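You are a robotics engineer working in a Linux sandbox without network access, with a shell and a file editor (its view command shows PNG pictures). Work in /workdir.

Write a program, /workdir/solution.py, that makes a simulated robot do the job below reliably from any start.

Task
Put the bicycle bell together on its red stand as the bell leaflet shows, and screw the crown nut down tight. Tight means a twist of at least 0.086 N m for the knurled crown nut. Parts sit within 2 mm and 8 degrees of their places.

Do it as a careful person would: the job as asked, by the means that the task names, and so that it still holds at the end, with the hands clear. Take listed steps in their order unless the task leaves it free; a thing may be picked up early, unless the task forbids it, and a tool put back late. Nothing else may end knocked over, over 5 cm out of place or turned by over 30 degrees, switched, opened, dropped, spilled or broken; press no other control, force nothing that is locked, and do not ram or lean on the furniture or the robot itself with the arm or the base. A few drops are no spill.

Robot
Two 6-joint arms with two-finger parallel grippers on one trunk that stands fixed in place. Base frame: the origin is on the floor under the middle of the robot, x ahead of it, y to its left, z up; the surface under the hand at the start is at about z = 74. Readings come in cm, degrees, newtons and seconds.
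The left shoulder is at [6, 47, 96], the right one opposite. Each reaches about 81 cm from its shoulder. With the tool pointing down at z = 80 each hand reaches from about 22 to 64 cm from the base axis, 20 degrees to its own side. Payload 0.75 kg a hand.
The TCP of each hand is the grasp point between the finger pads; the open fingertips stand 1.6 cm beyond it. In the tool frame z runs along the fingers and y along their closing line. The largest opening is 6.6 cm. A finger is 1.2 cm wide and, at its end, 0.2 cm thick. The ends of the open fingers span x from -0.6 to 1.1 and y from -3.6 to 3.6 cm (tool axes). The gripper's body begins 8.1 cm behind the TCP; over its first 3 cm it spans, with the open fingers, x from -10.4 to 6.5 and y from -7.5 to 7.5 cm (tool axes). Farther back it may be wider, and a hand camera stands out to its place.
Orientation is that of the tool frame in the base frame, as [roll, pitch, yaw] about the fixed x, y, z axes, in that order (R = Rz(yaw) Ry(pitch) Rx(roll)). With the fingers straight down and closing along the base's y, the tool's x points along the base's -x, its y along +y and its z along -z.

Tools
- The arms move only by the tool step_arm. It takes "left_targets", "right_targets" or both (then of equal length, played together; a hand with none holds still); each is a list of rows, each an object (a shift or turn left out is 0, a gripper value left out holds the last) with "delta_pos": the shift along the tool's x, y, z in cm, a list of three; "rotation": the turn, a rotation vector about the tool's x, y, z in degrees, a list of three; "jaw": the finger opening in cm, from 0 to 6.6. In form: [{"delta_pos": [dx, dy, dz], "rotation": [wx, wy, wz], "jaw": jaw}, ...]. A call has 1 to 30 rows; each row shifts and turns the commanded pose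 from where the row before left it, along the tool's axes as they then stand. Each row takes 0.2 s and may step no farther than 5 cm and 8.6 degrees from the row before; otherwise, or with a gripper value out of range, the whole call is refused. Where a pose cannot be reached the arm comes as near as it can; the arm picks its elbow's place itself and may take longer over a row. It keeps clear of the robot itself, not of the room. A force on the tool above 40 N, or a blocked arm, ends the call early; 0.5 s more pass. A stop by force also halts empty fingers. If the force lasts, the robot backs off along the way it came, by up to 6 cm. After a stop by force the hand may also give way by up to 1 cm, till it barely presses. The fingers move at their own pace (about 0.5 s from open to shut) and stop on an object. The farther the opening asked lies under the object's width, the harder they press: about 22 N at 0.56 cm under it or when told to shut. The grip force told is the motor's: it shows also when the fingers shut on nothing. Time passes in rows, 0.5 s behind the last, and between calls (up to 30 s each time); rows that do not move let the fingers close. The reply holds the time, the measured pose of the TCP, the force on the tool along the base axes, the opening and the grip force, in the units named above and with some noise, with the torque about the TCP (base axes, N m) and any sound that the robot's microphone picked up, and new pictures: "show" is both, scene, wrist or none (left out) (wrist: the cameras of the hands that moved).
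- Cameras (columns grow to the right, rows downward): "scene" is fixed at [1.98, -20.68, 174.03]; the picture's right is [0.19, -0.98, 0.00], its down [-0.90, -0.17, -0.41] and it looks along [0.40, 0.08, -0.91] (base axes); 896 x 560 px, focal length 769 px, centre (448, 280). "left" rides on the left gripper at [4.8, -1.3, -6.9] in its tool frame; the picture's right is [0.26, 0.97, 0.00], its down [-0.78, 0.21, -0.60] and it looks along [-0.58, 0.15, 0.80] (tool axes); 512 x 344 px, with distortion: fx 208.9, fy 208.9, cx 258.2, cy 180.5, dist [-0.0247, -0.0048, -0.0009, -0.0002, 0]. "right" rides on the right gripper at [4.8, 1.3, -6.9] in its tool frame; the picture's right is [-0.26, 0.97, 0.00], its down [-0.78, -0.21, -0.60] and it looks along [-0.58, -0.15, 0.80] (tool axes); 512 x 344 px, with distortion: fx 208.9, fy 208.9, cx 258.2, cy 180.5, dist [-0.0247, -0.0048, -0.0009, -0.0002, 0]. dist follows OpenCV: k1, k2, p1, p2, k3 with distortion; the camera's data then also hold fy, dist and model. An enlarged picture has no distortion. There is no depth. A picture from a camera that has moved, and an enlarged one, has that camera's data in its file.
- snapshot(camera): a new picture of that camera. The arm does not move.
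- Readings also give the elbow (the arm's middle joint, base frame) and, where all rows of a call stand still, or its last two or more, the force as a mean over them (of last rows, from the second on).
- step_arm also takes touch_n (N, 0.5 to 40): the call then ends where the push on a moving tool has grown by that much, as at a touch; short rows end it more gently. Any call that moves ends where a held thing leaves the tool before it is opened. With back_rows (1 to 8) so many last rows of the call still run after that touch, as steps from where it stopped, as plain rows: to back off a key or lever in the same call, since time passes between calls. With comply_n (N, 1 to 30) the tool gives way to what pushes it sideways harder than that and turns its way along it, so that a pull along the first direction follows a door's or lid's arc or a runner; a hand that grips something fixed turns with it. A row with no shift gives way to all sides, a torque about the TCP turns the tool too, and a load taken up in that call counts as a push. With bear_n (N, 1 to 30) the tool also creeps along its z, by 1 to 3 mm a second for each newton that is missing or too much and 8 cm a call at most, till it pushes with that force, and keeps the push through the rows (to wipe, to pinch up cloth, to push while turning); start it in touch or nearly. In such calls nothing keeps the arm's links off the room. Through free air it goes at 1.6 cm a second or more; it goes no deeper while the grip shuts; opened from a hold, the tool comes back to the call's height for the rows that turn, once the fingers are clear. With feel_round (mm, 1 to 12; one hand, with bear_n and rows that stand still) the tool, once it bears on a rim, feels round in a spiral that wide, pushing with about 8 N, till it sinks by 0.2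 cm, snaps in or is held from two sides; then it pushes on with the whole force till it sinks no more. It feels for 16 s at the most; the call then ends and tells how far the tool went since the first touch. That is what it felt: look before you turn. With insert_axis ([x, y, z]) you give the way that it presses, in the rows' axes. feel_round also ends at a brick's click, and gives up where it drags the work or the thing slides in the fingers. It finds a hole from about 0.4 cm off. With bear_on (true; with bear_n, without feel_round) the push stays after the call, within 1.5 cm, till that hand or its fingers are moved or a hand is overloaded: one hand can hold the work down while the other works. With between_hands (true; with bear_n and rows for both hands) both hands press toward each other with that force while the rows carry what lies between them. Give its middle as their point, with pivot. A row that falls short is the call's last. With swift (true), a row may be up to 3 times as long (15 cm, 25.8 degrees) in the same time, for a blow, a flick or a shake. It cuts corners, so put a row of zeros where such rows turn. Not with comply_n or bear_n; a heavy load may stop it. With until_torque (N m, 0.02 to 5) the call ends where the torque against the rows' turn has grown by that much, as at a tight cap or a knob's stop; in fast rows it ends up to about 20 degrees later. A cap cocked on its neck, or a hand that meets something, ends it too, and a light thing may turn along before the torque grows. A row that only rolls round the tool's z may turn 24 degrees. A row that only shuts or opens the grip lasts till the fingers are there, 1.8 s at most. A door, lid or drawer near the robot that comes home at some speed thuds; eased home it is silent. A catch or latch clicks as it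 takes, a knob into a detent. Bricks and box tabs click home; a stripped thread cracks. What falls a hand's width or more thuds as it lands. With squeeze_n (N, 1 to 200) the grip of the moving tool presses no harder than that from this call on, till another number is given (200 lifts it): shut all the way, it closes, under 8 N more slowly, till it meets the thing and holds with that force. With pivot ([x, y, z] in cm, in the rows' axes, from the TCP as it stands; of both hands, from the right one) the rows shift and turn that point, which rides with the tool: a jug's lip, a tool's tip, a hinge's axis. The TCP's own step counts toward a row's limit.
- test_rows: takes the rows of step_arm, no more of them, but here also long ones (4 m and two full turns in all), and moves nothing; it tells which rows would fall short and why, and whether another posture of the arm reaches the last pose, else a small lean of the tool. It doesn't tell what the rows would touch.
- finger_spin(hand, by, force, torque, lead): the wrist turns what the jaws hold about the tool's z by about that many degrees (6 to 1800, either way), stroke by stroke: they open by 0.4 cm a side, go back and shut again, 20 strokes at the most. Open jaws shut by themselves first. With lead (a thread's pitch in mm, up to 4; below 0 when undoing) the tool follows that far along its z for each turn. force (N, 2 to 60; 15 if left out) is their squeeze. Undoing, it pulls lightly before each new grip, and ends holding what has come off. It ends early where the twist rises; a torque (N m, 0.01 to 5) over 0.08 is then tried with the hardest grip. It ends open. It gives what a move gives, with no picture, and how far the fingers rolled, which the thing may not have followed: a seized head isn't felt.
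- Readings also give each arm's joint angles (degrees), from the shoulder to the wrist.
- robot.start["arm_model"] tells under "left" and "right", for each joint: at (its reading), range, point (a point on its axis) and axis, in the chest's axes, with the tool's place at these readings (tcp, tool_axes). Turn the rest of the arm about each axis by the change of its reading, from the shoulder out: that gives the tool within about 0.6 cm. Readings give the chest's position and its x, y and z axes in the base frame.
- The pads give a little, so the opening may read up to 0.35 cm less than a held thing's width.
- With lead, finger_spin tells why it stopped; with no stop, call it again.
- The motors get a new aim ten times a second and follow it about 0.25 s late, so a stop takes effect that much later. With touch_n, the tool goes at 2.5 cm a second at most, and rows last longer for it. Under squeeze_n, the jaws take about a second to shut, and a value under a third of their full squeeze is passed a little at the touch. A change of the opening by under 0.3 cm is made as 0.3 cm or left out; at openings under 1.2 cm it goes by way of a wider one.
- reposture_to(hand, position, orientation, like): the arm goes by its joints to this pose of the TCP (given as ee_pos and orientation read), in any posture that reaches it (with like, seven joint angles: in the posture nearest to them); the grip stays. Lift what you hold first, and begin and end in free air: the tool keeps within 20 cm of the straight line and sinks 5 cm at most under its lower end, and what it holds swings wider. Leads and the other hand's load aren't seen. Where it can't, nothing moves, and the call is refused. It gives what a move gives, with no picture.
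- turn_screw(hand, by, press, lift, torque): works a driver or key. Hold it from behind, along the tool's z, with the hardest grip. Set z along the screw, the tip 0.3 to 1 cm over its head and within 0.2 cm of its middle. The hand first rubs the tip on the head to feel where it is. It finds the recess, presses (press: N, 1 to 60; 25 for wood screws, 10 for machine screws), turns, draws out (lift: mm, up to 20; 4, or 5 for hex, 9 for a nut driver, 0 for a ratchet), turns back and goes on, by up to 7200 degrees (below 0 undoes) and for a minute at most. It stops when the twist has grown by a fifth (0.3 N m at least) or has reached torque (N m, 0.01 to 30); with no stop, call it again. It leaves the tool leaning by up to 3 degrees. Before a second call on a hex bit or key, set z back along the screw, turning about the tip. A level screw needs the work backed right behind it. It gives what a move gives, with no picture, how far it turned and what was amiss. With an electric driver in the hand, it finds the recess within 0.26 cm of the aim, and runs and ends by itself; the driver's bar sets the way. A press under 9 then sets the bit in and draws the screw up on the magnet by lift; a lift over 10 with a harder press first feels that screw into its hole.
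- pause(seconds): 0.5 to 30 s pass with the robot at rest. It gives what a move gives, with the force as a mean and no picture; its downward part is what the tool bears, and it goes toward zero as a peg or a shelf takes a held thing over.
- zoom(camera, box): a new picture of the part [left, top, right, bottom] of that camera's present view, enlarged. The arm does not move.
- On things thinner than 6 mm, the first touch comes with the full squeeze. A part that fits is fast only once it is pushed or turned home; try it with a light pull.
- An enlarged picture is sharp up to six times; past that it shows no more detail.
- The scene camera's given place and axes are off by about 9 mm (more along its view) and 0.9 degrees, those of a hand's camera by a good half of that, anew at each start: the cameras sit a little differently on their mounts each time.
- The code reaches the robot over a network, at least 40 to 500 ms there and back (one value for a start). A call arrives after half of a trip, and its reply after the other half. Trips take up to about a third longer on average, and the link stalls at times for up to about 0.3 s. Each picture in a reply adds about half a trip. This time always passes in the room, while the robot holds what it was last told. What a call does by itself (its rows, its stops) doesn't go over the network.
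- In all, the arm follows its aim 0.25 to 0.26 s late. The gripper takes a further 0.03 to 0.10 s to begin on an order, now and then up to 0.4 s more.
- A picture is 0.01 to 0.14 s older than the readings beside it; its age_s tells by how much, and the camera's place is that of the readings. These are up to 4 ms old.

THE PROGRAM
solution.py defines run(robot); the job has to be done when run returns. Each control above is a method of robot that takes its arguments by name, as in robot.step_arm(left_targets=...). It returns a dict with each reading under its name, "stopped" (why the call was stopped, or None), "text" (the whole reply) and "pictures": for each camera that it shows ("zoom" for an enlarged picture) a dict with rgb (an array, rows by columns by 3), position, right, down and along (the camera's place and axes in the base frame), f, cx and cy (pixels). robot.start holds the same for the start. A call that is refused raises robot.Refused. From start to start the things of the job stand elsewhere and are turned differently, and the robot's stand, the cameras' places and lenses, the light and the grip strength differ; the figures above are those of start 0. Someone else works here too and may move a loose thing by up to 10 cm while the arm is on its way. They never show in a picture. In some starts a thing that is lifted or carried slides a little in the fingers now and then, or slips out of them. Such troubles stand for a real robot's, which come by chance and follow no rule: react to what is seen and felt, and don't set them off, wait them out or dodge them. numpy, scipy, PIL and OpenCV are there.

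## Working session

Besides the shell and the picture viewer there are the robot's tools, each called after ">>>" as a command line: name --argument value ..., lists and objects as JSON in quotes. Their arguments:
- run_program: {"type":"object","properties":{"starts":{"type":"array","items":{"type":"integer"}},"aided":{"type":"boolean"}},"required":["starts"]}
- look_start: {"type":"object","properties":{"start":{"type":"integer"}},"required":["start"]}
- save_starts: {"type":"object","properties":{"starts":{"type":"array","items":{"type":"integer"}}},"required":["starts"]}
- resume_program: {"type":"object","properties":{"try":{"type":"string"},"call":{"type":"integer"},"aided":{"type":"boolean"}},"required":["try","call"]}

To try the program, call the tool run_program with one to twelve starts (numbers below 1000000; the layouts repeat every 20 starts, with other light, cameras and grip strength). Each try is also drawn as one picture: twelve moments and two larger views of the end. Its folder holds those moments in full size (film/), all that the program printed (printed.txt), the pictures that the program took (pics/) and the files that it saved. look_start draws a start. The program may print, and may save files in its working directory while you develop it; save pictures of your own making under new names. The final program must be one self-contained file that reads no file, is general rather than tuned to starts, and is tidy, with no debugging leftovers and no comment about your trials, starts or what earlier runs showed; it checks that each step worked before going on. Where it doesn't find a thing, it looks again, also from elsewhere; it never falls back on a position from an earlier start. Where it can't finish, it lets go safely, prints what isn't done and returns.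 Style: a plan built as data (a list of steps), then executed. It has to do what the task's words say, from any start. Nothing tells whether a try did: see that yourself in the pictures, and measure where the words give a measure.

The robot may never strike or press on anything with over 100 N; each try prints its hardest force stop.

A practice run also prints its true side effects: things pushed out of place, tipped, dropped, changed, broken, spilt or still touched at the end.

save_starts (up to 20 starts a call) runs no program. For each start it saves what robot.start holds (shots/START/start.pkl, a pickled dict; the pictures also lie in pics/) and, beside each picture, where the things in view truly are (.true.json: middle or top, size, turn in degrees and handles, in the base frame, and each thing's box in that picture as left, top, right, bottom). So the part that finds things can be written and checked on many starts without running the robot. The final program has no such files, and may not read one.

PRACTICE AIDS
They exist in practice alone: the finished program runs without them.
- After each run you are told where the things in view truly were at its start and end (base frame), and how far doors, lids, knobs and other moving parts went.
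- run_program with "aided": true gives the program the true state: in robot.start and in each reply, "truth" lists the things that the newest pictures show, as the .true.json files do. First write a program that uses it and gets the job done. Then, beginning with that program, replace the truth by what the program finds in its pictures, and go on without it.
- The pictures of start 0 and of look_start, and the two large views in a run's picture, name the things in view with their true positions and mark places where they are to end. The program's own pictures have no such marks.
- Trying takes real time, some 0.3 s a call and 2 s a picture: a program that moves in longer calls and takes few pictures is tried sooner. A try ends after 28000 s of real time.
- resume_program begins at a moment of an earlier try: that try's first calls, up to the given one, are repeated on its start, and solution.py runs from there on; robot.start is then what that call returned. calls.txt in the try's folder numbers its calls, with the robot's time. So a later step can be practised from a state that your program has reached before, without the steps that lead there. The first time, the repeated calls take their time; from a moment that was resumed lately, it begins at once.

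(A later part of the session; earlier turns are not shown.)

```bash
cd /workdir && ls && wc -l dev/*.py && cat build.sh && cat dev/job.py
```

```text
__pycache__
a1.py
a2.py
a3.py
a4.py
a5.py
a6.py
a7.py
allplan.sh
an1.py
an10.py
an11.py
an12.py
an2.py
an3.py
an4.py
an5.py
an6.py
an7.py
an8.py
an9.py
ba0.py
build.sh
cal0.py
crop.py
dev
dev_029
dev_033
dev_035
dev_old5
ed.py
f2.py
f3.py
fake.py
fing.pkl
fing0.py
fing1.py
m.py
mont.py
nutlog.sh
pics
plot.py
raw.py
runs
s1.py
s2.py
s3.py
s4.py
s5.py
s6.py
sh.py
shape.py
shots
sidx.py
solution.py
stand.pkl
stand0.py
stand1.py
stand2.pkl
stand2.py
start0
t0.py
t1.py
t2.py
t3.py
t4.py
t5.py
t6.py
tools.py
   342 dev/arm.py
   213 dev/bench.py
    88 dev/cal.py
    27 dev/dbg.py
    23 dev/e1.py
    16 dev/e10.py
    37 dev/e11.py
    18 dev/e12.py
    26 dev/e13.py
    41 dev/e14.py
    27 dev/e15.py
    11 dev/e16.py
    49 dev/e17.py
    30 dev/e18.py
    37 dev/e19.py
    12 dev/e2.py
    17 dev/e20.py
    15 dev/e21.py
    21 dev/e3.py
    21 dev/e4.py
    16 dev/e5.py
    34 dev/e6.py
     7 dev/e7.py
    19 dev/e8.py
    19 dev/e9.py
    33 dev/ex.py
   117 dev/find.py
   217 dev/geo.py
   489 dev/job.py
    27 dev/kin.py
   112 dev/kit.py
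    54 dev/lib0.py
    19 dev/res.py
   106 dev/room.py
   219 dev/vis.py
  2559 total
#!/bin/bash
# usage: build.sh module...   (geo vis dbg are always first)
cd /workdir/dev; cat geo.py vis.py dbg.py $(for m in "$@"; do echo $m.py; done) > ../solution.py; python3 -m py_compile ../solution.py


# ---------------------------------------------------------------- handling the parts

SQUEEZE = 10
# The twist of a tight nut and that of the wrist's own friction, in N m, and the height of the nut on the dome.
TIGHT, IDLE_TWIST, NUT_HOME = 0.086, 0.035, 8.9
# The highest cost of a way to move a part that is still worth trying.
AWKWARD = 25.0
# The heights over the board from which a part may be let go.
REST_HEIGHTS = np.array([0.05, 0.2, 0.4])

Way = namedtuple('Way', 'cost arm grip target')


def crowding(clearance):
    return np.where(clearance < 0.04, np.inf, (np.maximum(0.3 - clearance, 0) / 0.2) ** 2)


class Seat:
    """A part's place and yaw, the heights of the pin ends that its mouth has to pass, and how far it may drop.

    A part that sits on a pin of another one names that carrier and the pin's end on it. One with wide eyes may lean."""

    def __init__(self, name, place, tips, yaw=0.0, drop=0.3, carrier=None, pin_end=None, leans=(0,)):
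        self.name, self.pose, self.tips, self.carrier, self.pin_end = name, spun(yaw, place), np.array(tips), carrier, pin_end
        self.heights, self.leans = np.linspace(0.08, drop, 4), np.array(leans)


class Job(Bench):
    # Planning

    def target(self, seat):
        """The seat's pose, following the carrier's pin where there is one."""
        if seat.carrier is None:
            return seat.pose
        end = apply(self.parts[seat.carrier.name].pose, seat.pin_end)[:2]
        if seat.name != 'spring':
            return pose((*end, seat.pose[2, 3]))
        x, y = SPRING_PIN - end
        return spun(np.degrees(np.arctan2(y, x)), (*(end + SPRING_PIN) / 2, seat.pose[2, 3]))

    def free_spots(self, part):
        """A few places on the board with room for a part, and their costs, which are low where both hands reach."""
        spots = cells(range(-11, 10, 2), range(-20, 21, 2))
        things = self.room.points([part.name])
        room = cKDTree(things[things[:, 2] > 0.1, :2]).query(spots[:, :2])[0] - part.radius
        reach = np.max([np.linalg.norm((spots - arm.shoulder)[:, :2], axis=1) for arm in self.arms.values()], axis=0)
        costs = np.maximum(3.5 - room, 0) ** 2 + np.clip((reach - 56) / 4, 0, 3) + RNG.uniform(0, 0.3, len(spots))
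        chosen = []
        for k in np.argsort(costs):
            if len(chosen) < 4 and all(np.linalg.norm(spots[k] - spots[other]) > 7 for other in chosen):
                chosen.append(k)
        return spots[chosen], costs[chosen]

    def rests(self, part):
        """Poses in which to put a part down, and their costs, which are high where it won't fall upright."""
        spots, costs = self.free_spots(part)
        tilts = np.arange(-174, 181, 6)
        lying = np.r_[about(0, tilts), about(1, tilts)] @ pose(-part.middle)
        lying = pose(np.outer(-apply(lying, part.cloud)[..., 2].min(1), UP)) @ lying
        targets = pose(spots)[:, None, None] @ about(2, all_round(12) + RNG.uniform(0, 30))[:, None] @ lying
        costs = costs[:, None, None] + np.interp(slant(targets), (0, 36, 54, 180), (0, 5, 11, 18))
        return targets.reshape(-1, 4, 4), costs.ravel()

    def taking(self, part, grip):
        """The cost of the room that the fingers have around a part, and how far they should be open."""
        hand, width = part.pose @ part.grips[grip], part.widths[grip]
        if gripper_distance(apply(inverse(part.grips[grip]), part.cloud), width + 0.2, width + 1).min() < 0:
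            return np.inf, None
        hands = np.array([drawn_back(hand, height) for height in (0, 1, 3)])
        return min((crowding(self.room.clearance(hands, width, width + spare, [part.name]).min()) + cost, width + spare)
                   for spare, cost in ((0.9, 0), (0.6, 1), (0.35, 4)))

    def letting_go(self, part, hand, width, heights):
        """The cost of letting go at this pose of the hand or a little higher, and how much higher."""
        hands = pose(np.outer(heights, UP)) @ hand
        costs = crowding(self.room.clearance(hands, width, width + part.slack, [part.name])) + 4 * heights
        return costs.min(), heights[costs.argmin()]

    def grips_for(self, arm, part):
        """The grips that an arm may use on a part: their numbers, poses, widths, and what each costs at the least."""
        if arm.load:
            return [None], inverse(arm.held)[None], np.array([arm.width]), np.zeros(1)
        hands = part.pose @ part.grips
        costs = (part.costs + 0.6 * arm.strain(hands) + ((180 - slant(hands)) / 50) ** 2 + (arm.obliquity(hands) / 50) ** 2
                 + 0.3 * (arm is not self.arm) + AWKWARD * (headroom(hands, part.widths.min()) < 0))
        numbers = np.flatnonzero(costs < AWKWARD)
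        return numbers, part.grips[numbers], part.widths[numbers], costs[numbers]

    def best_way(self, part, targets, costs, heights, watch):
        """The cheapest way to take a part to one of the targets. To watch is to want the camera high over the target."""
        best, picks, places = Way(AWKWARD, None, None, None), {None: 0}, {}
        for arm in [self.arm] if self.arm.load else self.arms.values():
            numbers, grips, widths, fetching = self.grips_for(arm, part)
            pairs = np.argwhere(targets[:, 2, :3] @ grips[:, :3, 2].T < -0.55)
            least = costs[pairs[:, 0]] + fetching[pairs[:, 1]]
            order = np.argsort(least)
            for first in range(0, len(order), 5000):
                batch = order[first:first + 5000]
                batch = batch[least[batch] + [picks.get(numbers[grip], 0) for grip in pairs[batch, 1]] < best.cost]
                if least[order[first]] >= best.cost:
                    break
                hands = targets[pairs[batch, 0]] @ grips[pairs[batch, 1]]
                totals = (least[batch] + arm.strain(hands) + watch * (arm.obliquity(hands) / 20) ** 2
                          + AWKWARD * (headroom(raised(hands, heights[-1]), widths.min()) < 0))
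                for k in np.argsort(totals):
                    if totals[k] >= best.cost:
                        break
                    target, grip = pairs[batch[k]]
                    if numbers[grip] not in picks:
                        picks[numbers[grip]] = self.taking(part, numbers[grip])[0]
                    cost, key = totals[k] + picks[numbers[grip]], (*np.round(hands[k, :3], 2).ravel(), widths[grip])
                    if cost < best.cost and key not in places:
                        places[key] = self.letting_go(part, hands[k], widths[grip], heights)[0]
                    if cost + places.get(key, 0) < best.cost:
                        best = Way(cost + places[key], arm, numbers[grip], targets[target])
        note('way', part.name, 'seat' if watch else 'rest', float(best.cost), *(() if best.arm is None else (best.arm.hand, 'tilt %d' % slant(best.target), best.target[:2, 3])))  #D
        return best if best.arm else None

    def way_to_seat(self, seat):
        part = self.parts[seat.name]
        targets = self.target(seat) @ part.twins[:, None] @ about(0, seat.leans)
        return self.best_way(part, targets.reshape(-1, 4, 4), np.tile((seat.leans / 9) ** 2, part.turns), seat.heights, True)

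    def way_to_rest(self, part):
        return self.best_way(part, *self.rests(part), REST_HEIGHTS, False)

    def choose(self, seat, detour):
        """The way to the seat, or to the board where that is cheaper even with the cost of a detour; and which it is."""
        part = self.parts[seat.name]
        direct = self.way_to_seat(seat)
        relay = None if direct and direct.cost < detour else self.way_to_rest(part)
        if relay and not (direct and direct.cost < relay.cost + detour):
            return relay, False
        if direct is None:
            self.room.put(part, None)
            raise Setback(f'there is no way to move the {part.name}')
        return direct, True

    # Acting

    def grasp(self, part, way):
        arm, hand, width = way.arm, part.grips[way.grip], part.widths[way.grip]
        self.use(arm)
        _LOG['tag'] = 'pick ' + part.name  #D
        opening = self.taking(part, way.grip)[1]
        tilt, height = (0.5, 0.04) if slant(part.pose) < 1 else (3, 0.1)
        self.room.go(arm, drawn_back(part.pose @ hand, 3.0), opening)
        note('pick', part.name, arm.hand, 'q', arm.q.round(), 'w', width, 'tool z', hand[:3, 2], 'y', hand[:3, 1])  #D
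        seen = self.look_at(part, part.pose, sigmas(0.12, 0.12, height, tilt, tilt, 3), sigmas(0.3, 0.3, height, tilt, tilt, 6))
        arm.shift(drawn_back(seen @ hand, 0.45))
        arm.halt()
        seen = self.look_at(part, seen, sigmas(0.05, 0.05, height / 2, tilt / 2, tilt / 2, 1),
                            sigmas(0.15, 0.15, height, tilt, tilt, 4))
        arrived = arm.settle(seen @ hand, 0.07, 0.05, rounds=25) < 0.35
        held = inverse(arm.pose) @ seen
        self.room.put(part, None)
        if arrived:
            arm.grip(0, squeeze_n=SQUEEZE)
            arm.wait(1.0)
        note('gripped', part.name, arm.jaw, arm.reply[arm.hand + '_grip_force'], gap(inverse(arm.pose) @ seen, held, np.zeros(3)))  #D
        if not (arrived and max(width - 0.45, 0.3) < arm.jaw < width + 0.15):
            part.shun(way.grip)
            arm.grip(opening)
            raise Setback(f'the fingers missed the {part.name}')
        arm.load, arm.held, arm.width = part, held, width

    def pick(self, part, way):
        self.grasp(part, way)
        self.arm.shift(raised(self.arm.pose, max(10.2 - part.spot[2], 2) if part.spot[2] > 6 else 2), 0.15)
        self.arm.halt()
        self.check_load()

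    def release(self):
        """Lets go and draws the hand back."""
        arm, part = self.arm, self.arm.load
        self.room.put(part, arm.pose @ arm.held)
        arm.load = None
        arm.grip(arm.width + part.slack)
        note('released', arm.jaw, gap(arm.pose @ arm.held, part.pose, part.pose[:3, 3]))  #D
        arm.shift(drawn_back(arm.pose, max(10.5 - arm.pose[2, 3], 2) if arm.pose[2, 3] > 6 else 2), 0.25)

    def lay_down(self):
        """Puts the held part on the board, as nearly upright as the hand can."""
        arm, part = self.arm, self.arm.load
        _LOG['tag'] = 'lay ' + part.name  #D
        way = self.way_to_rest(part)
        if way is None:
            raise Setback(f'there is no way to put the {part.name} down')
        hand = way.target @ inverse(arm.held)
        hand = raised(hand, self.letting_go(part, hand, arm.width, REST_HEIGHTS)[1])
        self.room.go(arm, raised(hand, 1.5))
        arm.shift(raised(hand, 0.3))
        arm.settle(hand, 0.3, 0.06, slides=2, rounds=12)
        arm.picture(apply(way.target, part.middle), 2.1 * part.radius + 2)  #D
        self.release()
        self.room.put(part, None)
        part.spot[2] = 0

    def hover(self, seat):
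        """Holds the part over its seat, and returns its pose there and the height to let go from."""
        arm, part = self.arm, self.arm.load
        for _ in range(4):
            way = self.way_to_seat(seat)
            if way is None:
                break
            target = way.target
            self.room.go(arm, raised(target @ inverse(arm.held), seat.tips[0] - apply(target, part.mouth)[2] + 0.9))
            self.check_stand()
            moved = self.check_load()
            cost, height = self.letting_go(part, target @ inverse(arm.held), arm.width, seat.heights)
            note('hover q', arm.q.round(), 'oblique %d' % arm.obliquity(arm.pose), 'release', height, float(cost), 'moved', moved)  #D
            if moved < 0.3 and cost < AWKWARD:
                return target, height
        raise Setback(f'the {part.name} lies badly in the fingers')

    def bring(self, goal, across, along, **options):
        """Brings the held part to a pose over the stand, minding its mouth above all."""
        arm = self.arm
        return arm.settle(self.drift @ goal @ inverse(arm.held), across, along, apply(arm.held, arm.load.mouth), **options)

    def mouth_off(self, goal):
        """How far the held part's mouth is from where it would be at that pose, as seen right now."""
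        arm = self.arm
        self.check_stand()
        self.check_load()
        return apply(arm.pose @ arm.held, arm.load.mouth) - apply(self.drift @ goal, arm.load.mouth)

    def engage(self, target, tip, across):
        """Lowers the part's mouth over the end of a pin, and tells whether it went freely."""
        rise = tip - apply(target, self.arm.load.mouth)[2]
        above, below = raised(target, rise + 0.25), raised(target, rise - 0.25)
        for _ in range(3):
            self.bring(above, across, 0.1)
            miss = self.mouth_off(above)
            note('above', miss)  #D
            if np.linalg.norm(miss[:2]) < across + 0.04:
                break
        self.bring(below, 1.5 * across, 0.06, slides=0 if across < 0.1 else 2)
        miss = self.mouth_off(below)
        note('engaged', miss)  #D
        return miss[2] < 0.18 and np.linalg.norm(miss[:2]) < 0.2

    def insert(self, seat):
        arm, part = self.arm, self.arm.load
        _LOG['tag'] = 'insert ' + part.name  #D
        for _ in range(3):
            target, height = self.hover(seat)
            if (all(self.engage(target, tip, 0.04 if tip == seat.tips[-1] else 0.1) for tip in seat.tips)
                    and self.bring(raised(target, height), 0.15, 0.08, slides=2, rounds=15) < 0.35):
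                arm.picture(apply(target, part.middle), 2.1 * part.radius + 1)  #D
                self.release()
                self.room.put(part, self.target(seat))
                return
            arm.shift(raised(arm.pose, seat.tips[0] - seat.tips[-1] + 0.9))
        raise Setback(f'the {part.name} does not go onto its pin')

    def inspect(self, seat):
        """Checks from the side that a part sits in its place."""
        part = self.parts[seat.name]
        _LOG['tag'] = 'inspect ' + part.name  #D
        self.overlook(apply(part.pose, part.middle), 14, 42)
        self.look_on_stand(part, part.pose, sigmas(0.04, 0.04, 0.08, 2, 2, 5), sigmas(0.1, 0.1, 0.4, 6, 6, 8))
        note('INSPECT', part.name, self.miss(seat)); spy(self.arm, part.name)  #D
        if not self.is_seated(seat):
            raise Setback(f'the {part.name} does not sit in its place')

    def miss(self, seat):
        """The step from a part's place to where it is thought to be."""
        part, target = self.parts[seat.name], self.target(seat)
        return gap(part.nearest_twin(part.pose, target), target, target[:3, 3])

    def is_seated(self, seat):
        miss = self.miss(seat)
        return (np.linalg.norm(miss[:2]) < 0.2 and abs(miss[2]) < 0.2 and np.linalg.norm(miss[3:5]) < 11
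                and abs(miss[5]) < (8 if seat.carrier else 25))

    def straighten(self, seat):
        """Checks a part on its pin, and turns it there for as long as it points the wrong way."""
        part = self.parts[seat.name]
        for allowed in (3, 3, 4, 5, 6):
            self.inspect(seat)
            if abs(self.miss(seat)[5]) < allowed:
                return
            way = self.way_to_seat(seat)
            if way is None:
                break
            self.grasp(part, way)
            arm = self.arm
            where = part.nearest_twin(arm.pose @ arm.held, seat.pose)
            step = np.r_[0, 0, 0.03, 0, 0, wrap(heading(seat.pose) - heading(where))]
            note('STRAIGHTEN', part.name, step)  #D
            goal = nudge(step, where[:3, 3]) @ arm.pose
            arm.shift(goal, 0.1)
            arm.settle(goal, 0.15, 0.12, apply(arm.held, part.mouth), slides=2, rounds=8)
            self.release()
        if abs(self.miss(seat)[5]) > 7.5:
            raise Setback(f'the {part.name} points the wrong way')

    def back_off(self):
        """Notes a part that has left the fingers, and lifts the hand clear."""
        arm = self.arm
        arm.wait(1.0)
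        if arm.load and arm.jaw < 0.55 * arm.width:
            spot = arm.load.under(arm.pose @ arm.held)
            spot[2] = ground(spot)
            arm.load.spot, arm.load = spot, None
            note('DROPPED', spot)  #D
        if arm.pose[2, 3] < 12:
            arm.shift(drawn_back(arm.pose, 3))
            arm.halt()

    # Steps of the plan

    def make_room(self):
        for arm in self.arms.values():
            arm.halt()
            self.room.park(arm)

    def calibrate(self, hand):
        _LOG['tag'] = 'cal'  #D
        self.use(self.arms[hand])
        calibrate(self.arm, self.room)
        find_fingertips(self.arm, self.room)

    def take_stock(self, *names):
        """Finds the parts that lie about. One that isn't found now is searched for when its turn comes."""
        pictures = self.survey(cells((-12, -4, 4, 12), range(-32, 25, 8)))
        for name in names:
            self.follow_leads(self.parts[name], pictures)

    def mount(self, seat):
        """Takes a part from wherever it lies to its seat, by way of the board if it has to be turned over."""
        part = self.parts[seat.name]
        note('=====', part.name)  #D
        for detour in (7, 10, 14, 18, 25):
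            if self.arm.load:
                self.lay_down()
            if part.pose is None:
                self.search(part)
            if self.is_seated(seat):
                break
            way, direct = self.choose(seat, detour)
            self.pick(part, way)
            if direct:
                self.insert(seat)
                break
        else:
            raise Setback(f'the {part.name} does not come to lie upright')
        if part.turns > 2 or seat.carrier:
            self.inspect(seat)
        else:
            self.straighten(seat)
        self.fitted.add(part)

    def sight_nut(self):
        """Where the arm sees the nut on its thread, and how high it stands there."""
        nut = self.parts['nut']
        self.look_on_stand(nut, pose(UP * nut.pose[2, 3]), sigmas(0.03, 0.03, 0.1, 0.3, 0.3, 5), sigmas(0.15, 0.15, 0.2, 0, 0, 4))
        note('NUT', nut.pose[:3, 3]); spy(self.arm, 'nut', 'dome', 'stand')  #D
        return (self.drift @ nut.pose)[:3, 3], nut.pose[2, 3]

    def take_nut(self, hand, squeeze):
        """Grips the nut, aiming a little low, since turning makes the hand climb."""
        arm = self.arm
        arm.settle(hand, 0.07, 0.08, rounds=12)
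        aim, play = arm.chain.holding(arm.q)
        arm.take_aim(aim + 0.35 * play * (0, 1, 1, 0, 0, 0))
        arm.grip(0, squeeze_n=squeeze)

    def run_down(self, point, low):
        """One long stroke with a light grip. It returns whether the nut resisted, and the twists of free turning."""
        arm, twists = self.arm, []
        self.take_nut(arm.wrench(point, -155), 15 if low else 9)
        axis, jaw = apply(inverse(arm.pose), point), arm.jaw
        for _ in range(15 if low else 6):
            free = arm.spin(20, 5, until_torque=0.04) if low else arm.spin(52, 11, until_torque=0.05)
            moved = apply(arm.pose, axis) - point
            note('   spun', free, arm.twist, arm.jaw, moved)  #D
            if not free or np.linalg.norm(moved[:2]) > 0.25 or abs(arm.jaw - jaw) > 0.12:
                return True, twists
            if not low:
                twists.append(arm.twist)
            if abs(moved[2]) > 0.2:
                break
        return False, twists

    def pull_tight(self, point):
        """One short, slow stroke with the hardest grip. It returns the highest twist that lasted."""
        arm, twists = self.arm, []
        self.take_nut(arm.wrench(point, -10) @ pose((-0.3, 0, 0)), 200)
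        for _ in range(6):
            arm.spin(4, 2)
            twists.append(arm.twist)
        note('   hard', twists, arm.jaw, arm.reply[arm.hand + '_grip_force'])  #D
        arm.halt()
        return np.mean(sorted(twists)[-2:])

    def screw_down(self, seat):
        """Runs the nut down, then pulls it well past tight, or as far past as the fingers can before they slip."""
        nut = self.parts[seat.name]
        if nut.pose is None:
            self.mount(seat)
        _LOG['tag'] = 'screw'  #D
        self.use(min(self.arms.values(), key=lambda arm: np.linalg.norm(arm.shoulder)))
        arm, resisted, idle, pulls = self.arm, False, [IDLE_TWIST], []
        start = arm.wrench(UP * (nut.pose[2, 3] + 0.42), -155)
        self.room.go(arm, raised(start, 2), 2.6)
        arm.shift(raised(start, 0.3))
        for _ in range(45):
            arm.spin((-10 if resisted else -155) - arm.q[5] - arm.errors[5], 22)
            arm.halt()
            point, height = self.sight_nut()
            try:
                if resisted:
                    pulls.append((self.pull_tight(point + 0.42 * UP) - np.mean(idle), height))
                    twist, height = np.mean(pulls[-3:], axis=0)
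                    note('PULL', len(pulls), pulls[-1][0], twist, height, 'idle', np.mean(idle))  #D
                    if len(pulls) > 2 and twist > max(0.135 - 0.0025 * len(pulls), TIGHT) and height < NUT_HOME + 0.15:
                        return
                    resisted = pulls[-1][0] > 0.045
                else:
                    resisted, twists = self.run_down(point + 0.42 * UP, height < NUT_HOME + 0.15)
                    idle += twists
            finally:
                arm.grip(2.6)
        raise Setback('the nut does not get tight')

    def withdraw(self):
        if self.arm.load:
            self.lay_down()
        self.back_off()
        self.room.park(self.arm)


# ---------------------------------------------------------------- the plan

LEVER_SEAT = Seat('lever', (*LEVER_PIN, PLATE), [7.08], yaw=-136.3)
ROTOR_SEAT = Seat('rotor', (0, 0, 7.11), [9.7, 8.75], yaw=90, drop=0.6)
NUT_SEAT = Seat('nut', (0, 0, 9.38), [9.7], drop=0.08)

# Each step is its name, the method that does it, and that method's arguments.
PLAN = [
    ('make room', Job.make_room),
    ('calibrate the left arm', Job.calibrate, 'left'),
    ('calibrate the right arm', Job.calibrate, 'right'),
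    ('find the loose parts', Job.take_stock, 'dome', 'lever', 'nut', 'spring'),
    ('fit the lever', Job.mount, LEVER_SEAT),
    ('fit the spring', Job.mount, Seat('spring', (-0.09, -1.61, 6.45), [7.07], drop=0.35, carrier=LEVER_SEAT,
                                       pin_end=(*EAR_PIN, 0.7), leans=range(-12, 13, 3))),
    ('check the lever', Job.mount, LEVER_SEAT),
    ('fit the gear', Job.mount, Seat('gear', (*GEAR_PIN, PLATE), [7.08], yaw=8.2, drop=0.5)),
    ('fit the pinion', Job.mount, Seat('pinion', (0, 0, 6.49), [9.7, 8.75], yaw=12.9, drop=1.2)),
    ('fit the rotor', Job.mount, ROTOR_SEAT),
    ('fit the first ring', Job.mount, Seat('first ring', (0, 1.5, 7.36), [7.96], carrier=ROTOR_SEAT, pin_end=(1.5, 0, 0.7))),
    ('check the rotor', Job.mount, ROTOR_SEAT),
    ('fit the second ring', Job.mount, Seat('second ring', (0, -1.5, 7.36), [7.96], carrier=ROTOR_SEAT, pin_end=(-1.5, 0, 0.7))),
    ('check the rotor again', Job.mount, ROTOR_SEAT),
    ('fit the dome', Job.mount, Seat('dome', (0, 0, 6.7), [9.7], drop=0.5)),
    ('start the nut', Job.mount, NUT_SEAT),
    ('screw the nut down tight', Job.screw_down, NUT_SEAT),
    ('clear the hands', Job.withdraw),
]


def attempt(job, name, action, *arguments, tries=9):
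    """Tries a step till it works, backing off after each setback, and tells whether it did."""
    for number in range(tries):
        try:
            if number:
                job.back_off()
            action(job, *arguments)
            return True
        except Setback as setback:
            note('SETBACK', name, str(setback)[:200])  #D
            print(f'Setback ({name}): {str(setback)[:80]}')
    return False


def run(robot):
    job = Job(robot)
    for number, step in enumerate(PLAN):
        save(job, number)  #D
        if not attempt(job, *step):
            attempt(job, *PLAN[-1])
            print('Not done:', ', '.join(name for name, *_ in PLAN[number:-1]))
            return
    print('The bell is put together and its nut is tight.')
```

```bash
cd /workdir && cat dev/geo.py dev/vis.py dev/dbg.py
```

```text
from collections import namedtuple

import cv2
import numpy as np
from numpy.lib.stride_tricks import sliding_window_view
from scipy.optimize import least_squares, lsq_linear
from scipy.spatial import ConvexHull, cKDTree
from scipy.spatial.transform import Rotation

# Lengths are in cm and angles in degrees. A pose is a 4 x 4 matrix.

UP = np.array([0.0, 0.0, 1.0])
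RNG = np.random.default_rng(0)


# ---------------------------------------------------------------- poses

def unit(v):
    v = np.asarray(v, float)
    return v / np.maximum(np.linalg.norm(v, axis=-1, keepdims=True), 1e-12)


def turn(vector):
    return Rotation.from_rotvec(np.array(vector, float), degrees=True).as_matrix()


def turn_vector(matrix):
    return Rotation.from_matrix(matrix).as_rotvec(degrees=True)


def pose(position=(0, 0, 0), axes=np.eye(3)):
    result = np.zeros(np.broadcast_shapes(np.shape(position)[:-1], np.shape(axes)[:-2]) + (4, 4))
    result[..., :3, :3], result[..., :3, 3], result[..., 3, 3] = axes, position, 1
    return result


def about(axis, angle):
    """The pose, or the poses, turned about the x (0), y (1) or z (2) axis."""
    i, j = (axis + 1) % 3, (axis + 2) % 3
    result = pose(np.zeros(np.shape(angle) + (3,)))
    result[..., i, i] = result[..., j, j] = np.cos(np.radians(angle))
    result[..., j, i] = np.sin(np.radians(angle))
    result[..., i, j] = -result[..., j, i]
    return result


def spun(yaw, position=(0, 0, 0)):
    return pose(position) @ about(2, yaw)


def inverse(a):
    return np.linalg.inv(a)


def apply(a, points):
    """Points moved by a pose; a stack of poses gives a stack of results."""
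    points = np.asarray(points, float)
    shift = a[..., :3, 3] if a.ndim == 2 or points.ndim == 1 else a[..., None, :3, 3]
    return points @ np.swapaxes(a[..., :3, :3], -1, -2) + shift


def nudge(step, pivot):
    """The motion that turns by step[3:] about the pivot and then shifts by step[:3]."""
    axes = turn(step[3:])
    return pose(pivot + step[:3] - axes @ pivot, axes)


def gap(a, b, pivot):
    """The step that takes the pose b to the pose a."""
    motion = a @ inverse(b)
    return np.r_[apply(motion, pivot) - pivot, turn_vector(motion[:3, :3])]


def between(start, end, count):
    """Poses on the straight way from one pose to another, without the first."""
    step = gap(end, start, start[:3, 3])
    return np.array([nudge(step * k / count, start[:3, 3]) @ start for k in range(1, count + 1)])


def raised(a, height):
    return pose(UP * height) @ a


def drawn_back(hand, height):
    """A pose of the hand, raised at right angles to its closing line."""
    return pose(height * unit(UP - hand[2, 1] * hand[:3, 1])) @ hand


def slant(a):
    return np.degrees(np.arccos(np.clip(a[..., 2, 2], -1, 1)))


def heading(a):
    return np.degrees(np.arctan2(a[1, 0] - a[0, 1], a[0, 0] + a[1, 1]))


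def wrap(angle, period=360):
    return (angle + period / 2) % period - period / 2


# ---------------------------------------------------------------- meshes

class Mesh:
    """Triangles, and edges as (start, end, normal of one face, normal of the other).

    An edge's weights say how much it counts in a picture as an outline and as a crease."""

    def __init__(self, triangles, edges, weights):
        self.triangles, self.edges, self.weights = triangles, edges, weights

    def __add__(self, other):
        return Mesh(np.concatenate([self.triangles, other.triangles]), np.concatenate([self.edges, other.edges]),
                    np.concatenate([self.weights, other.weights]))

    def at(self, where):
        edges = self.edges @ where[:3, :3].T
        edges[:, :2] += where[:3, 3]
        return Mesh(apply(where, self.triangles), edges, self.weights)

    def weighted(self, factor):
        return Mesh(self.triangles, self.edges, self.weights * factor)

    def over(self, height):
        return Mesh(self.triangles[self.triangles[..., 2].max(1) > height], self.edges, self.weights)

    def cloud(self, spacing):
        """Points spread over the surface."""
        a, b, c = self.triangles.transpose(1, 0, 2)
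        area = np.cumsum(np.linalg.norm(np.cross(b - a, c - a), axis=1)) / 2
        count = int(4 * area[-1] / spacing ** 2) + 1
        face = np.searchsorted(area, np.linspace(0, area[-1], count, endpoint=False))
        share = np.random.default_rng(0).dirichlet([1, 1, 1], count)
        points = np.concatenate([np.einsum('nk,nkd->nd', share, self.triangles[face]), a])
        return points[np.unique(np.round(points / spacing), axis=0, return_index=True)[1]]


def join(meshes):
    return sum(meshes[1:], meshes[0])


def loft(rings, crease=0.6):
    """The skin over a stack of anticlockwise rings of points."""
    a = np.asarray(rings, float)
    b = np.roll(a, -1, axis=1)
    normal = unit(np.cross(b[1:] - a[:-1], a[1:] - b[:-1]))
    edges = np.concatenate([np.stack(group, axis=2).reshape(-1, 4, 3) for group in (
        (a[1:-1], b[1:-1], normal[:-1], normal[1:]), (a[:-1], a[1:], np.roll(normal, 1, axis=1), normal))])
    bend = np.sum(edges[:, 2] * edges[:, 3], axis=1)
    real = (np.linalg.norm(edges[:, 0] - edges[:, 1], axis=1) > 1e-6) & (bend < 0.99999)
    triangles = np.concatenate([np.stack(group, axis=2).reshape(-1, 3, 3) for group in (
        (a[:-1], b[:-1], b[1:]), (a[:-1], b[1:], a[1:]))])
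    sides = triangles[:, 1:] - triangles[:, :1]
    solid = np.linalg.norm(np.cross(sides[:, 0], sides[:, 1]), axis=1) > 1e-9
    weights = np.stack([np.ones(len(edges)), crease * (bend < 0.82)], axis=1)
    return Mesh(triangles[solid], edges[real], weights[real])


def circle(count, start=0.0, end=360.0):
    angle = np.radians(np.linspace(start, end, count, endpoint=end - start < 360))
    return np.stack([np.cos(angle), np.sin(angle)], axis=1)


def lathe(profile, centre=(0, 0), count=24, crease=0.6):
    """A solid of revolution from (radius, z) pairs, which run outward below and inward above."""
    return loft([np.c_[radius * circle(count) + centre, np.full(count, z)] for radius, z in profile], crease)


def tube(inner, outer, bottom, top, centre=(0, 0), count=24):
    return lathe([(inner, bottom), (outer, bottom), (outer, top), (inner, top), (inner, bottom), (outer, bottom)],
                 centre, count)


def bush(inner, outer, top, chamfer=0.035):
    return lathe([(inner, 0), (outer, 0), (outer, top - chamfer), (outer - chamfer, top), (inner + chamfer, top),
                  (inner, top - chamfer), (inner, 0), (outer, 0)], count=32)


def pin(radius, bottom, top, chamfer, centre=(0, 0)):
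    return lathe([(0, bottom), (radius, bottom), (radius, top - chamfer), (radius - chamfer, top), (0, top)], centre, 20)


def prism(outline, bottom, top, middle=None):
    """An upright solid whose whole outline can be seen from its middle."""
    outline = np.asarray(outline, float)
    middle = np.tile(outline.mean(axis=0) if middle is None else middle, (len(outline), 1))
    layers = ((middle, bottom), (outline, bottom), (outline, top), (middle, top))
    return loft([np.c_[ring, np.full(len(ring), z)] for ring, z in layers])


def teeth(angles, pitch, root, tip, foot, crest):
    """The outline of teeth that stand at these angles; foot and crest are their widths as shares of the pitch."""
    angle = np.radians(np.add.outer(angles, pitch / 2 * np.array([-foot, -crest, crest, foot])))
    return (np.stack([np.cos(angle), np.sin(angle)], axis=-1) * np.array([root, tip, tip, root])[:, None]).reshape(-1, 2)


def cog(count, bore, root, tip, foot, crest, height):
    rim = teeth(np.arange(count) * 360 / count, 360 / count, root, tip, foot, crest)
    hole = bore * unit(rim)
    layers = ((hole, 0), (rim, 0), (rim, height), (hole, height), (hole, 0), (rim, 0))
    mesh = loft([np.c_[ring, np.full(len(ring), z)] for ring, z in layers])
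    upright = np.abs(mesh.edges[:, 0, 2] - mesh.edges[:, 1, 2]) > 0
    return mesh.weighted(np.where(upright, 0.25, 1)[:, None])


def box(x0, x1, y0, y1, z0, z1):
    return prism([(x0, y0), (x1, y0), (x1, y1), (x0, y1)], z0, z1)


def soft_box(x0, x1, y0, y1, z0, z1, radius):
    """A box with rounded edges, which show only in its outline."""
    corners = np.repeat([(x1 - radius, y1 - radius), (x0 + radius, y1 - radius),
                         (x0 + radius, y0 + radius), (x1 - radius, y0 + radius)], 3, axis=0)
    outward = np.concatenate([circle(3, start, start + 90) for start in (0, 90, 180, 270)])
    layers = [(corners + outward * radius * c, (z0 + radius if k < 3 else z1 - radius) + radius * s)
              for k, (c, s) in enumerate(np.r_[circle(3, -80, 0), circle(3, 0, 80)])]
    middle = np.tile(corners.mean(axis=0), (12, 1))
    return loft([np.c_[ring, np.full(12, z)] for ring, z in [(middle, z0), *layers, (middle, z1)]], 0)


# ---------------------------------------------------------------- pictures

# How much a picture's pose strays from the arm's readings, as a covariance of steps.
WOBBLE = np.diag([0.03, 0.03, 0.03, 0.1, 0.1, 0.1]) ** 2


def camera_pose(picture):
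    left, _, right = np.linalg.svd(np.transpose([picture['right'], picture['down'], picture['along']]))
    return pose(picture['position'], left @ right)


class View:
    """A picture without distortion, and the pose of the camera that took it."""

    def __init__(self, picture, camera):
        self.rgb, self.camera = picture['rgb'], camera
        self.f, self.centre = picture['f'], np.array([picture['cx'], picture['cy']]) - 0.5
        self.size = np.array(self.rgb.shape[1::-1])
        smooth = cv2.GaussianBlur(self.rgb.astype(np.float32), (0, 0), 1.0)
        self.slopes = [cv2.Sobel(smooth, cv2.CV_32F, dx, 1 - dx, scale=1 / 8) for dx in (1, 0)]

    @property
    def eye(self):
        return self.camera[:3, 3]

    def project(self, points):
        """Pixels and depths."""
        local = apply(inverse(self.camera), points)
        return self.centre + self.f * local[..., :2] / np.maximum(local[..., 2:], 0.1), local[..., 2]

    def rays(self, pixels):
        flat = (np.asarray(pixels, float) - self.centre) / self.f
        return np.concatenate([flat, np.ones_like(flat[..., :1])], axis=-1) @ self.camera[:3, :3].T

    def on_level(self, pixels, z):
        rays = self.rays(pixels)
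        return self.eye + rays * (z - self.eye[2]) / rays[..., 2:]

    def inside(self, pixels, margin=3):
        return np.all((pixels >= margin) & (pixels < self.size - 1 - margin), axis=-1)

    def facing(self, mesh):
        """The mesh's triangles that face the camera, as pixels and depths."""
        t = mesh.triangles
        pixels, depth = self.project(t[np.sum(np.cross(t[:, 1] - t[:, 0], t[:, 2] - t[:, 0]) * (self.eye - t[:, 0]), 1) > 0])
        keep = (depth.min(1) > 0.5) & np.all((pixels.max(1) > 0) & (pixels.min(1) < self.size), axis=1)
        return pixels[keep], depth[keep]

    def hidden(self, points, mesh):
        pixels, depth = self.project(points)
        corners, corner_depth = self.facing(mesh)
        low, high = corners.min(1), corners.max(1)
        u, v = pixels[:, :1], pixels[:, 1:]
        i, j = np.nonzero((u > low[:, 0]) & (u < high[:, 0]) & (v > low[:, 1]) & (v < high[:, 1]))
        spokes = corners[j] - pixels[i, None]
        a, b = np.roll(spokes, -1, axis=1), np.roll(spokes, -2, axis=1)
        share = a[..., 1] * b[..., 0] - a[..., 0] * b[..., 1]
        share /= np.maximum(share.sum(1, keepdims=True), 1e-9)
        covered = (share.min(1) >= 0) & (np.sum(share / corner_depth[j], 1) * (depth[i] - 0.04) > 1)
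        return np.isin(np.arange(len(points)), i[covered])

    def mask(self, mesh):
        image = np.zeros(self.rgb.shape[:2], np.uint8)
        for corners in np.round(self.facing(mesh)[0] * 8).astype(np.int32):
            cv2.fillConvexPoly(image, corners, 1, shift=3)
        return image > 0

    def outline(self, mesh, cover=None, spacing=4.0):
        """Points on the edges that can be seen: points, normals in the picture, weights, edge numbers, shares."""
        start, end, left, right = mesh.edges.transpose(1, 0, 2)
        sight = self.eye - (start + end) / 2
        faces = (np.sum(left * sight, 1) > 0).astype(int) + (np.sum(right * sight, 1) > 0)
        weight = np.where(faces == 1, mesh.weights[:, 0], mesh.weights[:, 1] * (faces == 2))
        (a, depth_a), (b, depth_b) = self.project(start), self.project(end)
        length = np.linalg.norm(b - a, axis=1) * (weight > 0) * (np.minimum(depth_a, depth_b) > 1)
        total = np.cumsum(length)
        marks = np.arange(spacing / 2, total[-1], spacing)
        edge = np.searchsorted(total, marks)
        share = 1 - (total[edge] - marks) / length[edge]
        points = start[edge] + (end - start)[edge] * share[:, None]
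        keep = self.inside(self.project(points)[0])
        keep[keep] = ~self.hidden(points[keep], mesh if cover is None else mesh + cover)
        edge = edge[keep]
        return points[keep], unit((b - a)[edge])[:, ::-1] * (1, -1), weight[edge], edge, share[keep]

    def steps(self, points, normals, reach):
        """Where colour steps lie along each normal, in pixels from the point, and how clear they are (0 to 1)."""
        offsets = np.arange(-reach - 1, reach + 2)
        grid = (self.project(points)[0][:, None] + offsets[:, None] * normals[:, None]).astype(np.float32)
        gx, gy = (cv2.remap(slope, grid, None, cv2.INTER_LINEAR) for slope in self.slopes)
        nx, ny = normals.T[:, :, None, None]
        across, along = np.linalg.norm(gx * nx + gy * ny, axis=2), np.linalg.norm(gy * nx - gx * ny, axis=2)
        before, here, after = across[:, :-2], across[:, 1:-1], across[:, 2:]
        peak = (here >= before) & (here > after)
        clear = np.maximum(here - 1.3 * along[:, 1:-1], 0) ** 2
        fine = np.clip((after - before) / np.maximum(2 * (2 * here - before - after), 1e-6), -0.5, 0.5)
        return offsets[1:-1] + fine, peak * clear / (clear + 25)

    def rates(self, points, normals, pivot):
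        """How far each point moves along its normal, in pixels, for each part of a step about the pivot."""
        pixels, depth = self.project(points)
        inward = -np.sum(normals * (pixels - self.centre), 1) / self.f
        push = np.c_[normals, inward] @ self.camera[:3, :3].T * (self.f / depth[:, None])
        return np.c_[push, np.radians(np.cross(points - pivot, push))]


class Match:
    """Where a mesh fits the pictures, how much of its edge length is found there, and how sure that place is."""

    def __init__(self, where, score=0.0, count=0, information=None):
        self.pose, self.score, self.count, self.information = where, score, count, information


def gather(views, mesh, cover, pivot, reach, spacing):
    """Rates, weights, step offsets and step clearness for all edge points in all views."""
    found = []
    for view in views:
        points, normals, weight = view.outline(mesh, cover(view) if callable(cover) else cover, spacing)[:3]
        if len(points):
            found.append((view.rates(points, normals, pivot), weight, *view.steps(points, normals, reach)))
    return [np.concatenate(column) for column in zip(*found)] if found else None


def search(rates, weight, clear, spread, draws=1200):
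    """The step, drawn from the spread, that brings most edge points onto colour steps."""
    reach = clear.shape[1] // 2
    values, vectors = np.linalg.eigh(spread.T @ (rates.T * weight) @ rates @ spread / weight.sum())
    basis, scale = spread @ vectors, np.sqrt(np.maximum(values, 1e-9))
    rows = np.arange(len(rates)) * clear.shape[1]
    moves = (rates @ basis).T.astype(np.float32)
    best, width = np.zeros((1, len(scale))), max(scale.max() / 3.5, 1.0)
    jitter = np.ones(len(scale))
    while True:
        span = np.arange(-int(2.5 * width), int(2.5 * width) + 1)
        padded = np.pad(clear, ((0, 0), (span[-1], span[-1])))
        table = np.max([padded[:, k:k + clear.shape[1]] * np.exp(-0.5 * (s / width) ** 2) for k, s in enumerate(span)], 0)
        table = ((table - table.mean(1, keepdims=True)) * weight[:, None]).astype(np.float32).ravel()
        trials = np.r_[best, best[RNG.integers(len(best), size=draws)] + RNG.normal(size=(draws, len(scale))) * jitter]
        cells = np.clip(trials.astype(np.float32) @ moves + reach + 0.5, 0, 2 * reach).astype(int) + rows
        merit = table[cells].sum(1) / weight.sum() - 0.002 * np.sum(trials ** 2, 1)
        best = trials[np.argsort(-merit)[:16]]
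        if width <= 1.0:
            return basis @ best[0]
        jitter, width = np.minimum(0.6 * width / scale, 0.6), max(width * 0.6, 1.0)


def fit(views, mesh, guess, spread, cover=None, pivot=None, spacing=4.0):
    """Fits a mesh to pictures. The columns of spread are the likely steps about the pivot (one sigma each)."""
    pivot = guess[:3, 3].copy() if pivot is None else pivot
    spread = np.diag(spread) if np.ndim(spread) == 1 else spread
    spread = spread[:, np.any(spread != 0, axis=0)]
    found = gather(views, mesh.at(guess), cover, pivot, 1, 3 * spacing)
    if found is None:
        return Match(guess)
    reach = int(np.clip(3 * np.sqrt(np.mean(np.sum((found[0] @ spread) ** 2, 1))) + 4, 6, 90))
    rates, weight, _, clear = gather(views, mesh.at(guess), cover, pivot, reach, 1.5 * spacing)
    amount = np.linalg.lstsq(spread, search(rates, weight, clear, spread), rcond=None)[0]
    for width in (2.0, 1.2, 0.9):
        step = spread @ amount
        found = gather(views, mesh.at(nudge(step, pivot) @ guess), cover, pivot + step[:3], 6, spacing)
        if found is None:
            return Match(guess)
        rates, weight, offsets, clear = found
        moves, base = rates @ spread, amount.copy()
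        for _ in range(8):
            near = clear * np.exp(-0.5 * ((offsets - (moves @ (amount - base))[:, None]) / width) ** 2)
            total = near.sum(1)
            trust = 0.15 * weight * total / (total + 0.25)
            aim = np.sum(near * offsets, 1) / (total + 1e-9) + moves @ base
            amount = np.linalg.solve((moves.T * trust) @ moves + np.eye(len(amount)), moves.T @ (trust * aim))
    score = np.sum(weight * near.max(1)) / weight.sum()
    return Match(nudge(spread @ amount, pivot) @ guess, score, weight.sum(), (rates.T * trust) @ rates)


class Belief:
    """A pose and the covariance of steps about its origin."""

    def __init__(self, where, covariance):
        self.pose, self.covariance = where, covariance

    def take(self, match, wobble):
        """Takes in a match that was fitted from this belief, widened by the wobble."""
        origin, wide = self.pose[:3, 3], self.covariance + wobble
        gain = self.covariance @ inverse(wide)
        narrow = inverse(inverse(wide) + match.information)
        self.pose = nudge(gain @ gap(match.pose, self.pose, origin), origin) @ self.pose
        self.covariance = self.covariance - gain @ (wide - narrow) @ gain.T


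def best_fit(view, mesh, guess, covariance, enough, tries, **options):
    best, spread = Match(guess), np.linalg.cholesky(covariance)
    for _ in range(tries):
        match = fit([view], mesh, guess, spread, **options)
        if match.score > 0.2 and np.trace(covariance[:3, :3]) > 0.1:
            match = fit([view], mesh, match.pose, np.array([0.1, 0.1, 0.1, 0.7, 0.7, 0.7]), **options)
        best = max(best, match, key=lambda m: m.score)
        if best.score > enough:
            break
    return best


def refit(view, mesh, guess, usual, unusual, cover, pivot):
    """The fit within the usual spread about the guess, unless the unusual one holds a clearly better fit.

    One picture tells depth poorly, so a fit that differs mostly in depth has to be better by more."""
    options = {'cover': cover, 'pivot': pivot}
    near = best_fit(view, mesh, guess, usual, 0.55, 2, **options)
    far = best_fit(view, mesh, guess, usual + unusual, near.score + 0.15, 2 if near.score > 0.4 else 6, **options)
    far = best_fit(view, mesh, far.pose, usual, 0, 1, **options)
    step, sight = gap(far.pose, near.pose, pivot)[:3], unit(pivot - view.eye)
    depth = abs(step @ sight) - 2 * np.linalg.norm(np.cross(step, sight))
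    _LOG['refit'] = '%.2f/%.2f n%d' % (near.score, far.score, near.count) + (' d%.2f' % depth if depth > .05 and far.score > near.score + .05 else '')  #D
    return far if far.score > near.score + 0.05 + 0.55 * max(depth, 0) else near


def sigmas(*values):
    return np.diag(np.square(values))
import pickle, time  #D
np.set_printoptions(precision=3, suppress=True, linewidth=220)  #D
_LOG = {'false': False, 'n': 0, 't': 0.0, 'cpu': time.process_time()}  #D
def note(*a):  #D
    with open('log.txt', 'a') as f: print('[%d %d]' % (_LOG['t'], time.process_time() - _LOG['cpu']), *['%.3f' % x if isinstance(x, float) else np.round(x, 3) if isinstance(x, (list, np.ndarray)) and len(x) and not isinstance(x[0], (str, tuple)) else x for x in a], file=f)  #D
def record(arm, view):  #D
    _LOG['n'] += 1; view.n = _LOG['n']  #D
    with open('views.pkl', 'ab') as f: pickle.dump(dict(n=view.n, png=cv2.imencode('.png', view.rgb)[1], f=view.f, cx=view.centre[0] + .5, cy=view.centre[1] + .5, camera=view.camera, q=view.q, hand=view.hand, jaw=arm.jaw, arm=arm.hand, t=arm.time, tag=_LOG.get('tag', '')), f)  #D
def trace(arm):  #D
    _LOG['t'] = arm.time  #D
    with open('trace.pkl', 'ab') as f: pickle.dump((arm.hand, arm.time, np.array(arm.aim), arm.q, arm.jaw, arm.reply[arm.hand + '_contact_force'], arm.reply[arm.hand + '_grip_force'], _LOG.get('tag', ''), arm.reply[arm.hand + '_moment']), f)  #D
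def show(view, meshes, text='', cover=None):  #D
    im = cv2.resize(view.rgb[:, :, ::-1], None, fx=1.5, fy=1.5, interpolation=cv2.INTER_CUBIC)  #D
    for mesh, col in zip(meshes if isinstance(meshes, list) else [meshes], ((0, 255, 0), (0, 0, 255), (255, 255, 0), (255, 0, 255))):  #D
        for p in (view.project(view.outline(mesh, cover, 5.)[0])[0] + .5) * 1.5 - .5: cv2.circle(im, tuple(np.round(p * 4).astype(int)), 3, col, -1, cv2.LINE_AA, 2)  #D
    cv2.putText(im, '%d t%d %s' % (view.n, _LOG['t'], text), (4, 40), 0, .7, (0, 255, 255), 2, cv2.LINE_AA)  #D
    _LOG['s'] = _LOG.get('s', 0) + 1; cv2.imwrite('s%03d.jpg' % _LOG['s'], im)  #D
def spy(arm, *names):  #D
    if 'truth' not in arm.robot.start: return  #D
    T = arm.robot.snapshot(camera=arm.hand)['truth']  #D
    for t in T + arm.robot.start['truth']:  #D
        if t['name'] == 'bell stand': _LOG.setdefault('S', np.array(t['centre']) * (1, 1, 0) + (0, 0, 74.9))  #D
    for t in T:  #D
        if any(n.split()[-1] == t['name'].split()[-1] for n in names): note('      truth', t['name'], np.array(t['centre']) - _LOG.get('S', 0), 'yaw', t['yaw'], 'tilt', t['tilt'])  #D
def save(job, number):  #D
    note('## step', number, 'calls', _LOG.get('calls'))  #D
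    pickle.dump(({h: {k: v for k, v in a.__dict__.items() if k not in ('robot', 'load', 'chain', 'reply')} | {'chain_': a.chain.__dict__} for h, a in job.arms.items()}, job.arm.hand, {n: (p.pose, p.spot) for n, p in job.parts.items()}, [p.name for p in job.fitted], _LOG.get('S')), open('state%02d.pkl' % number, 'wb'))  #D
```

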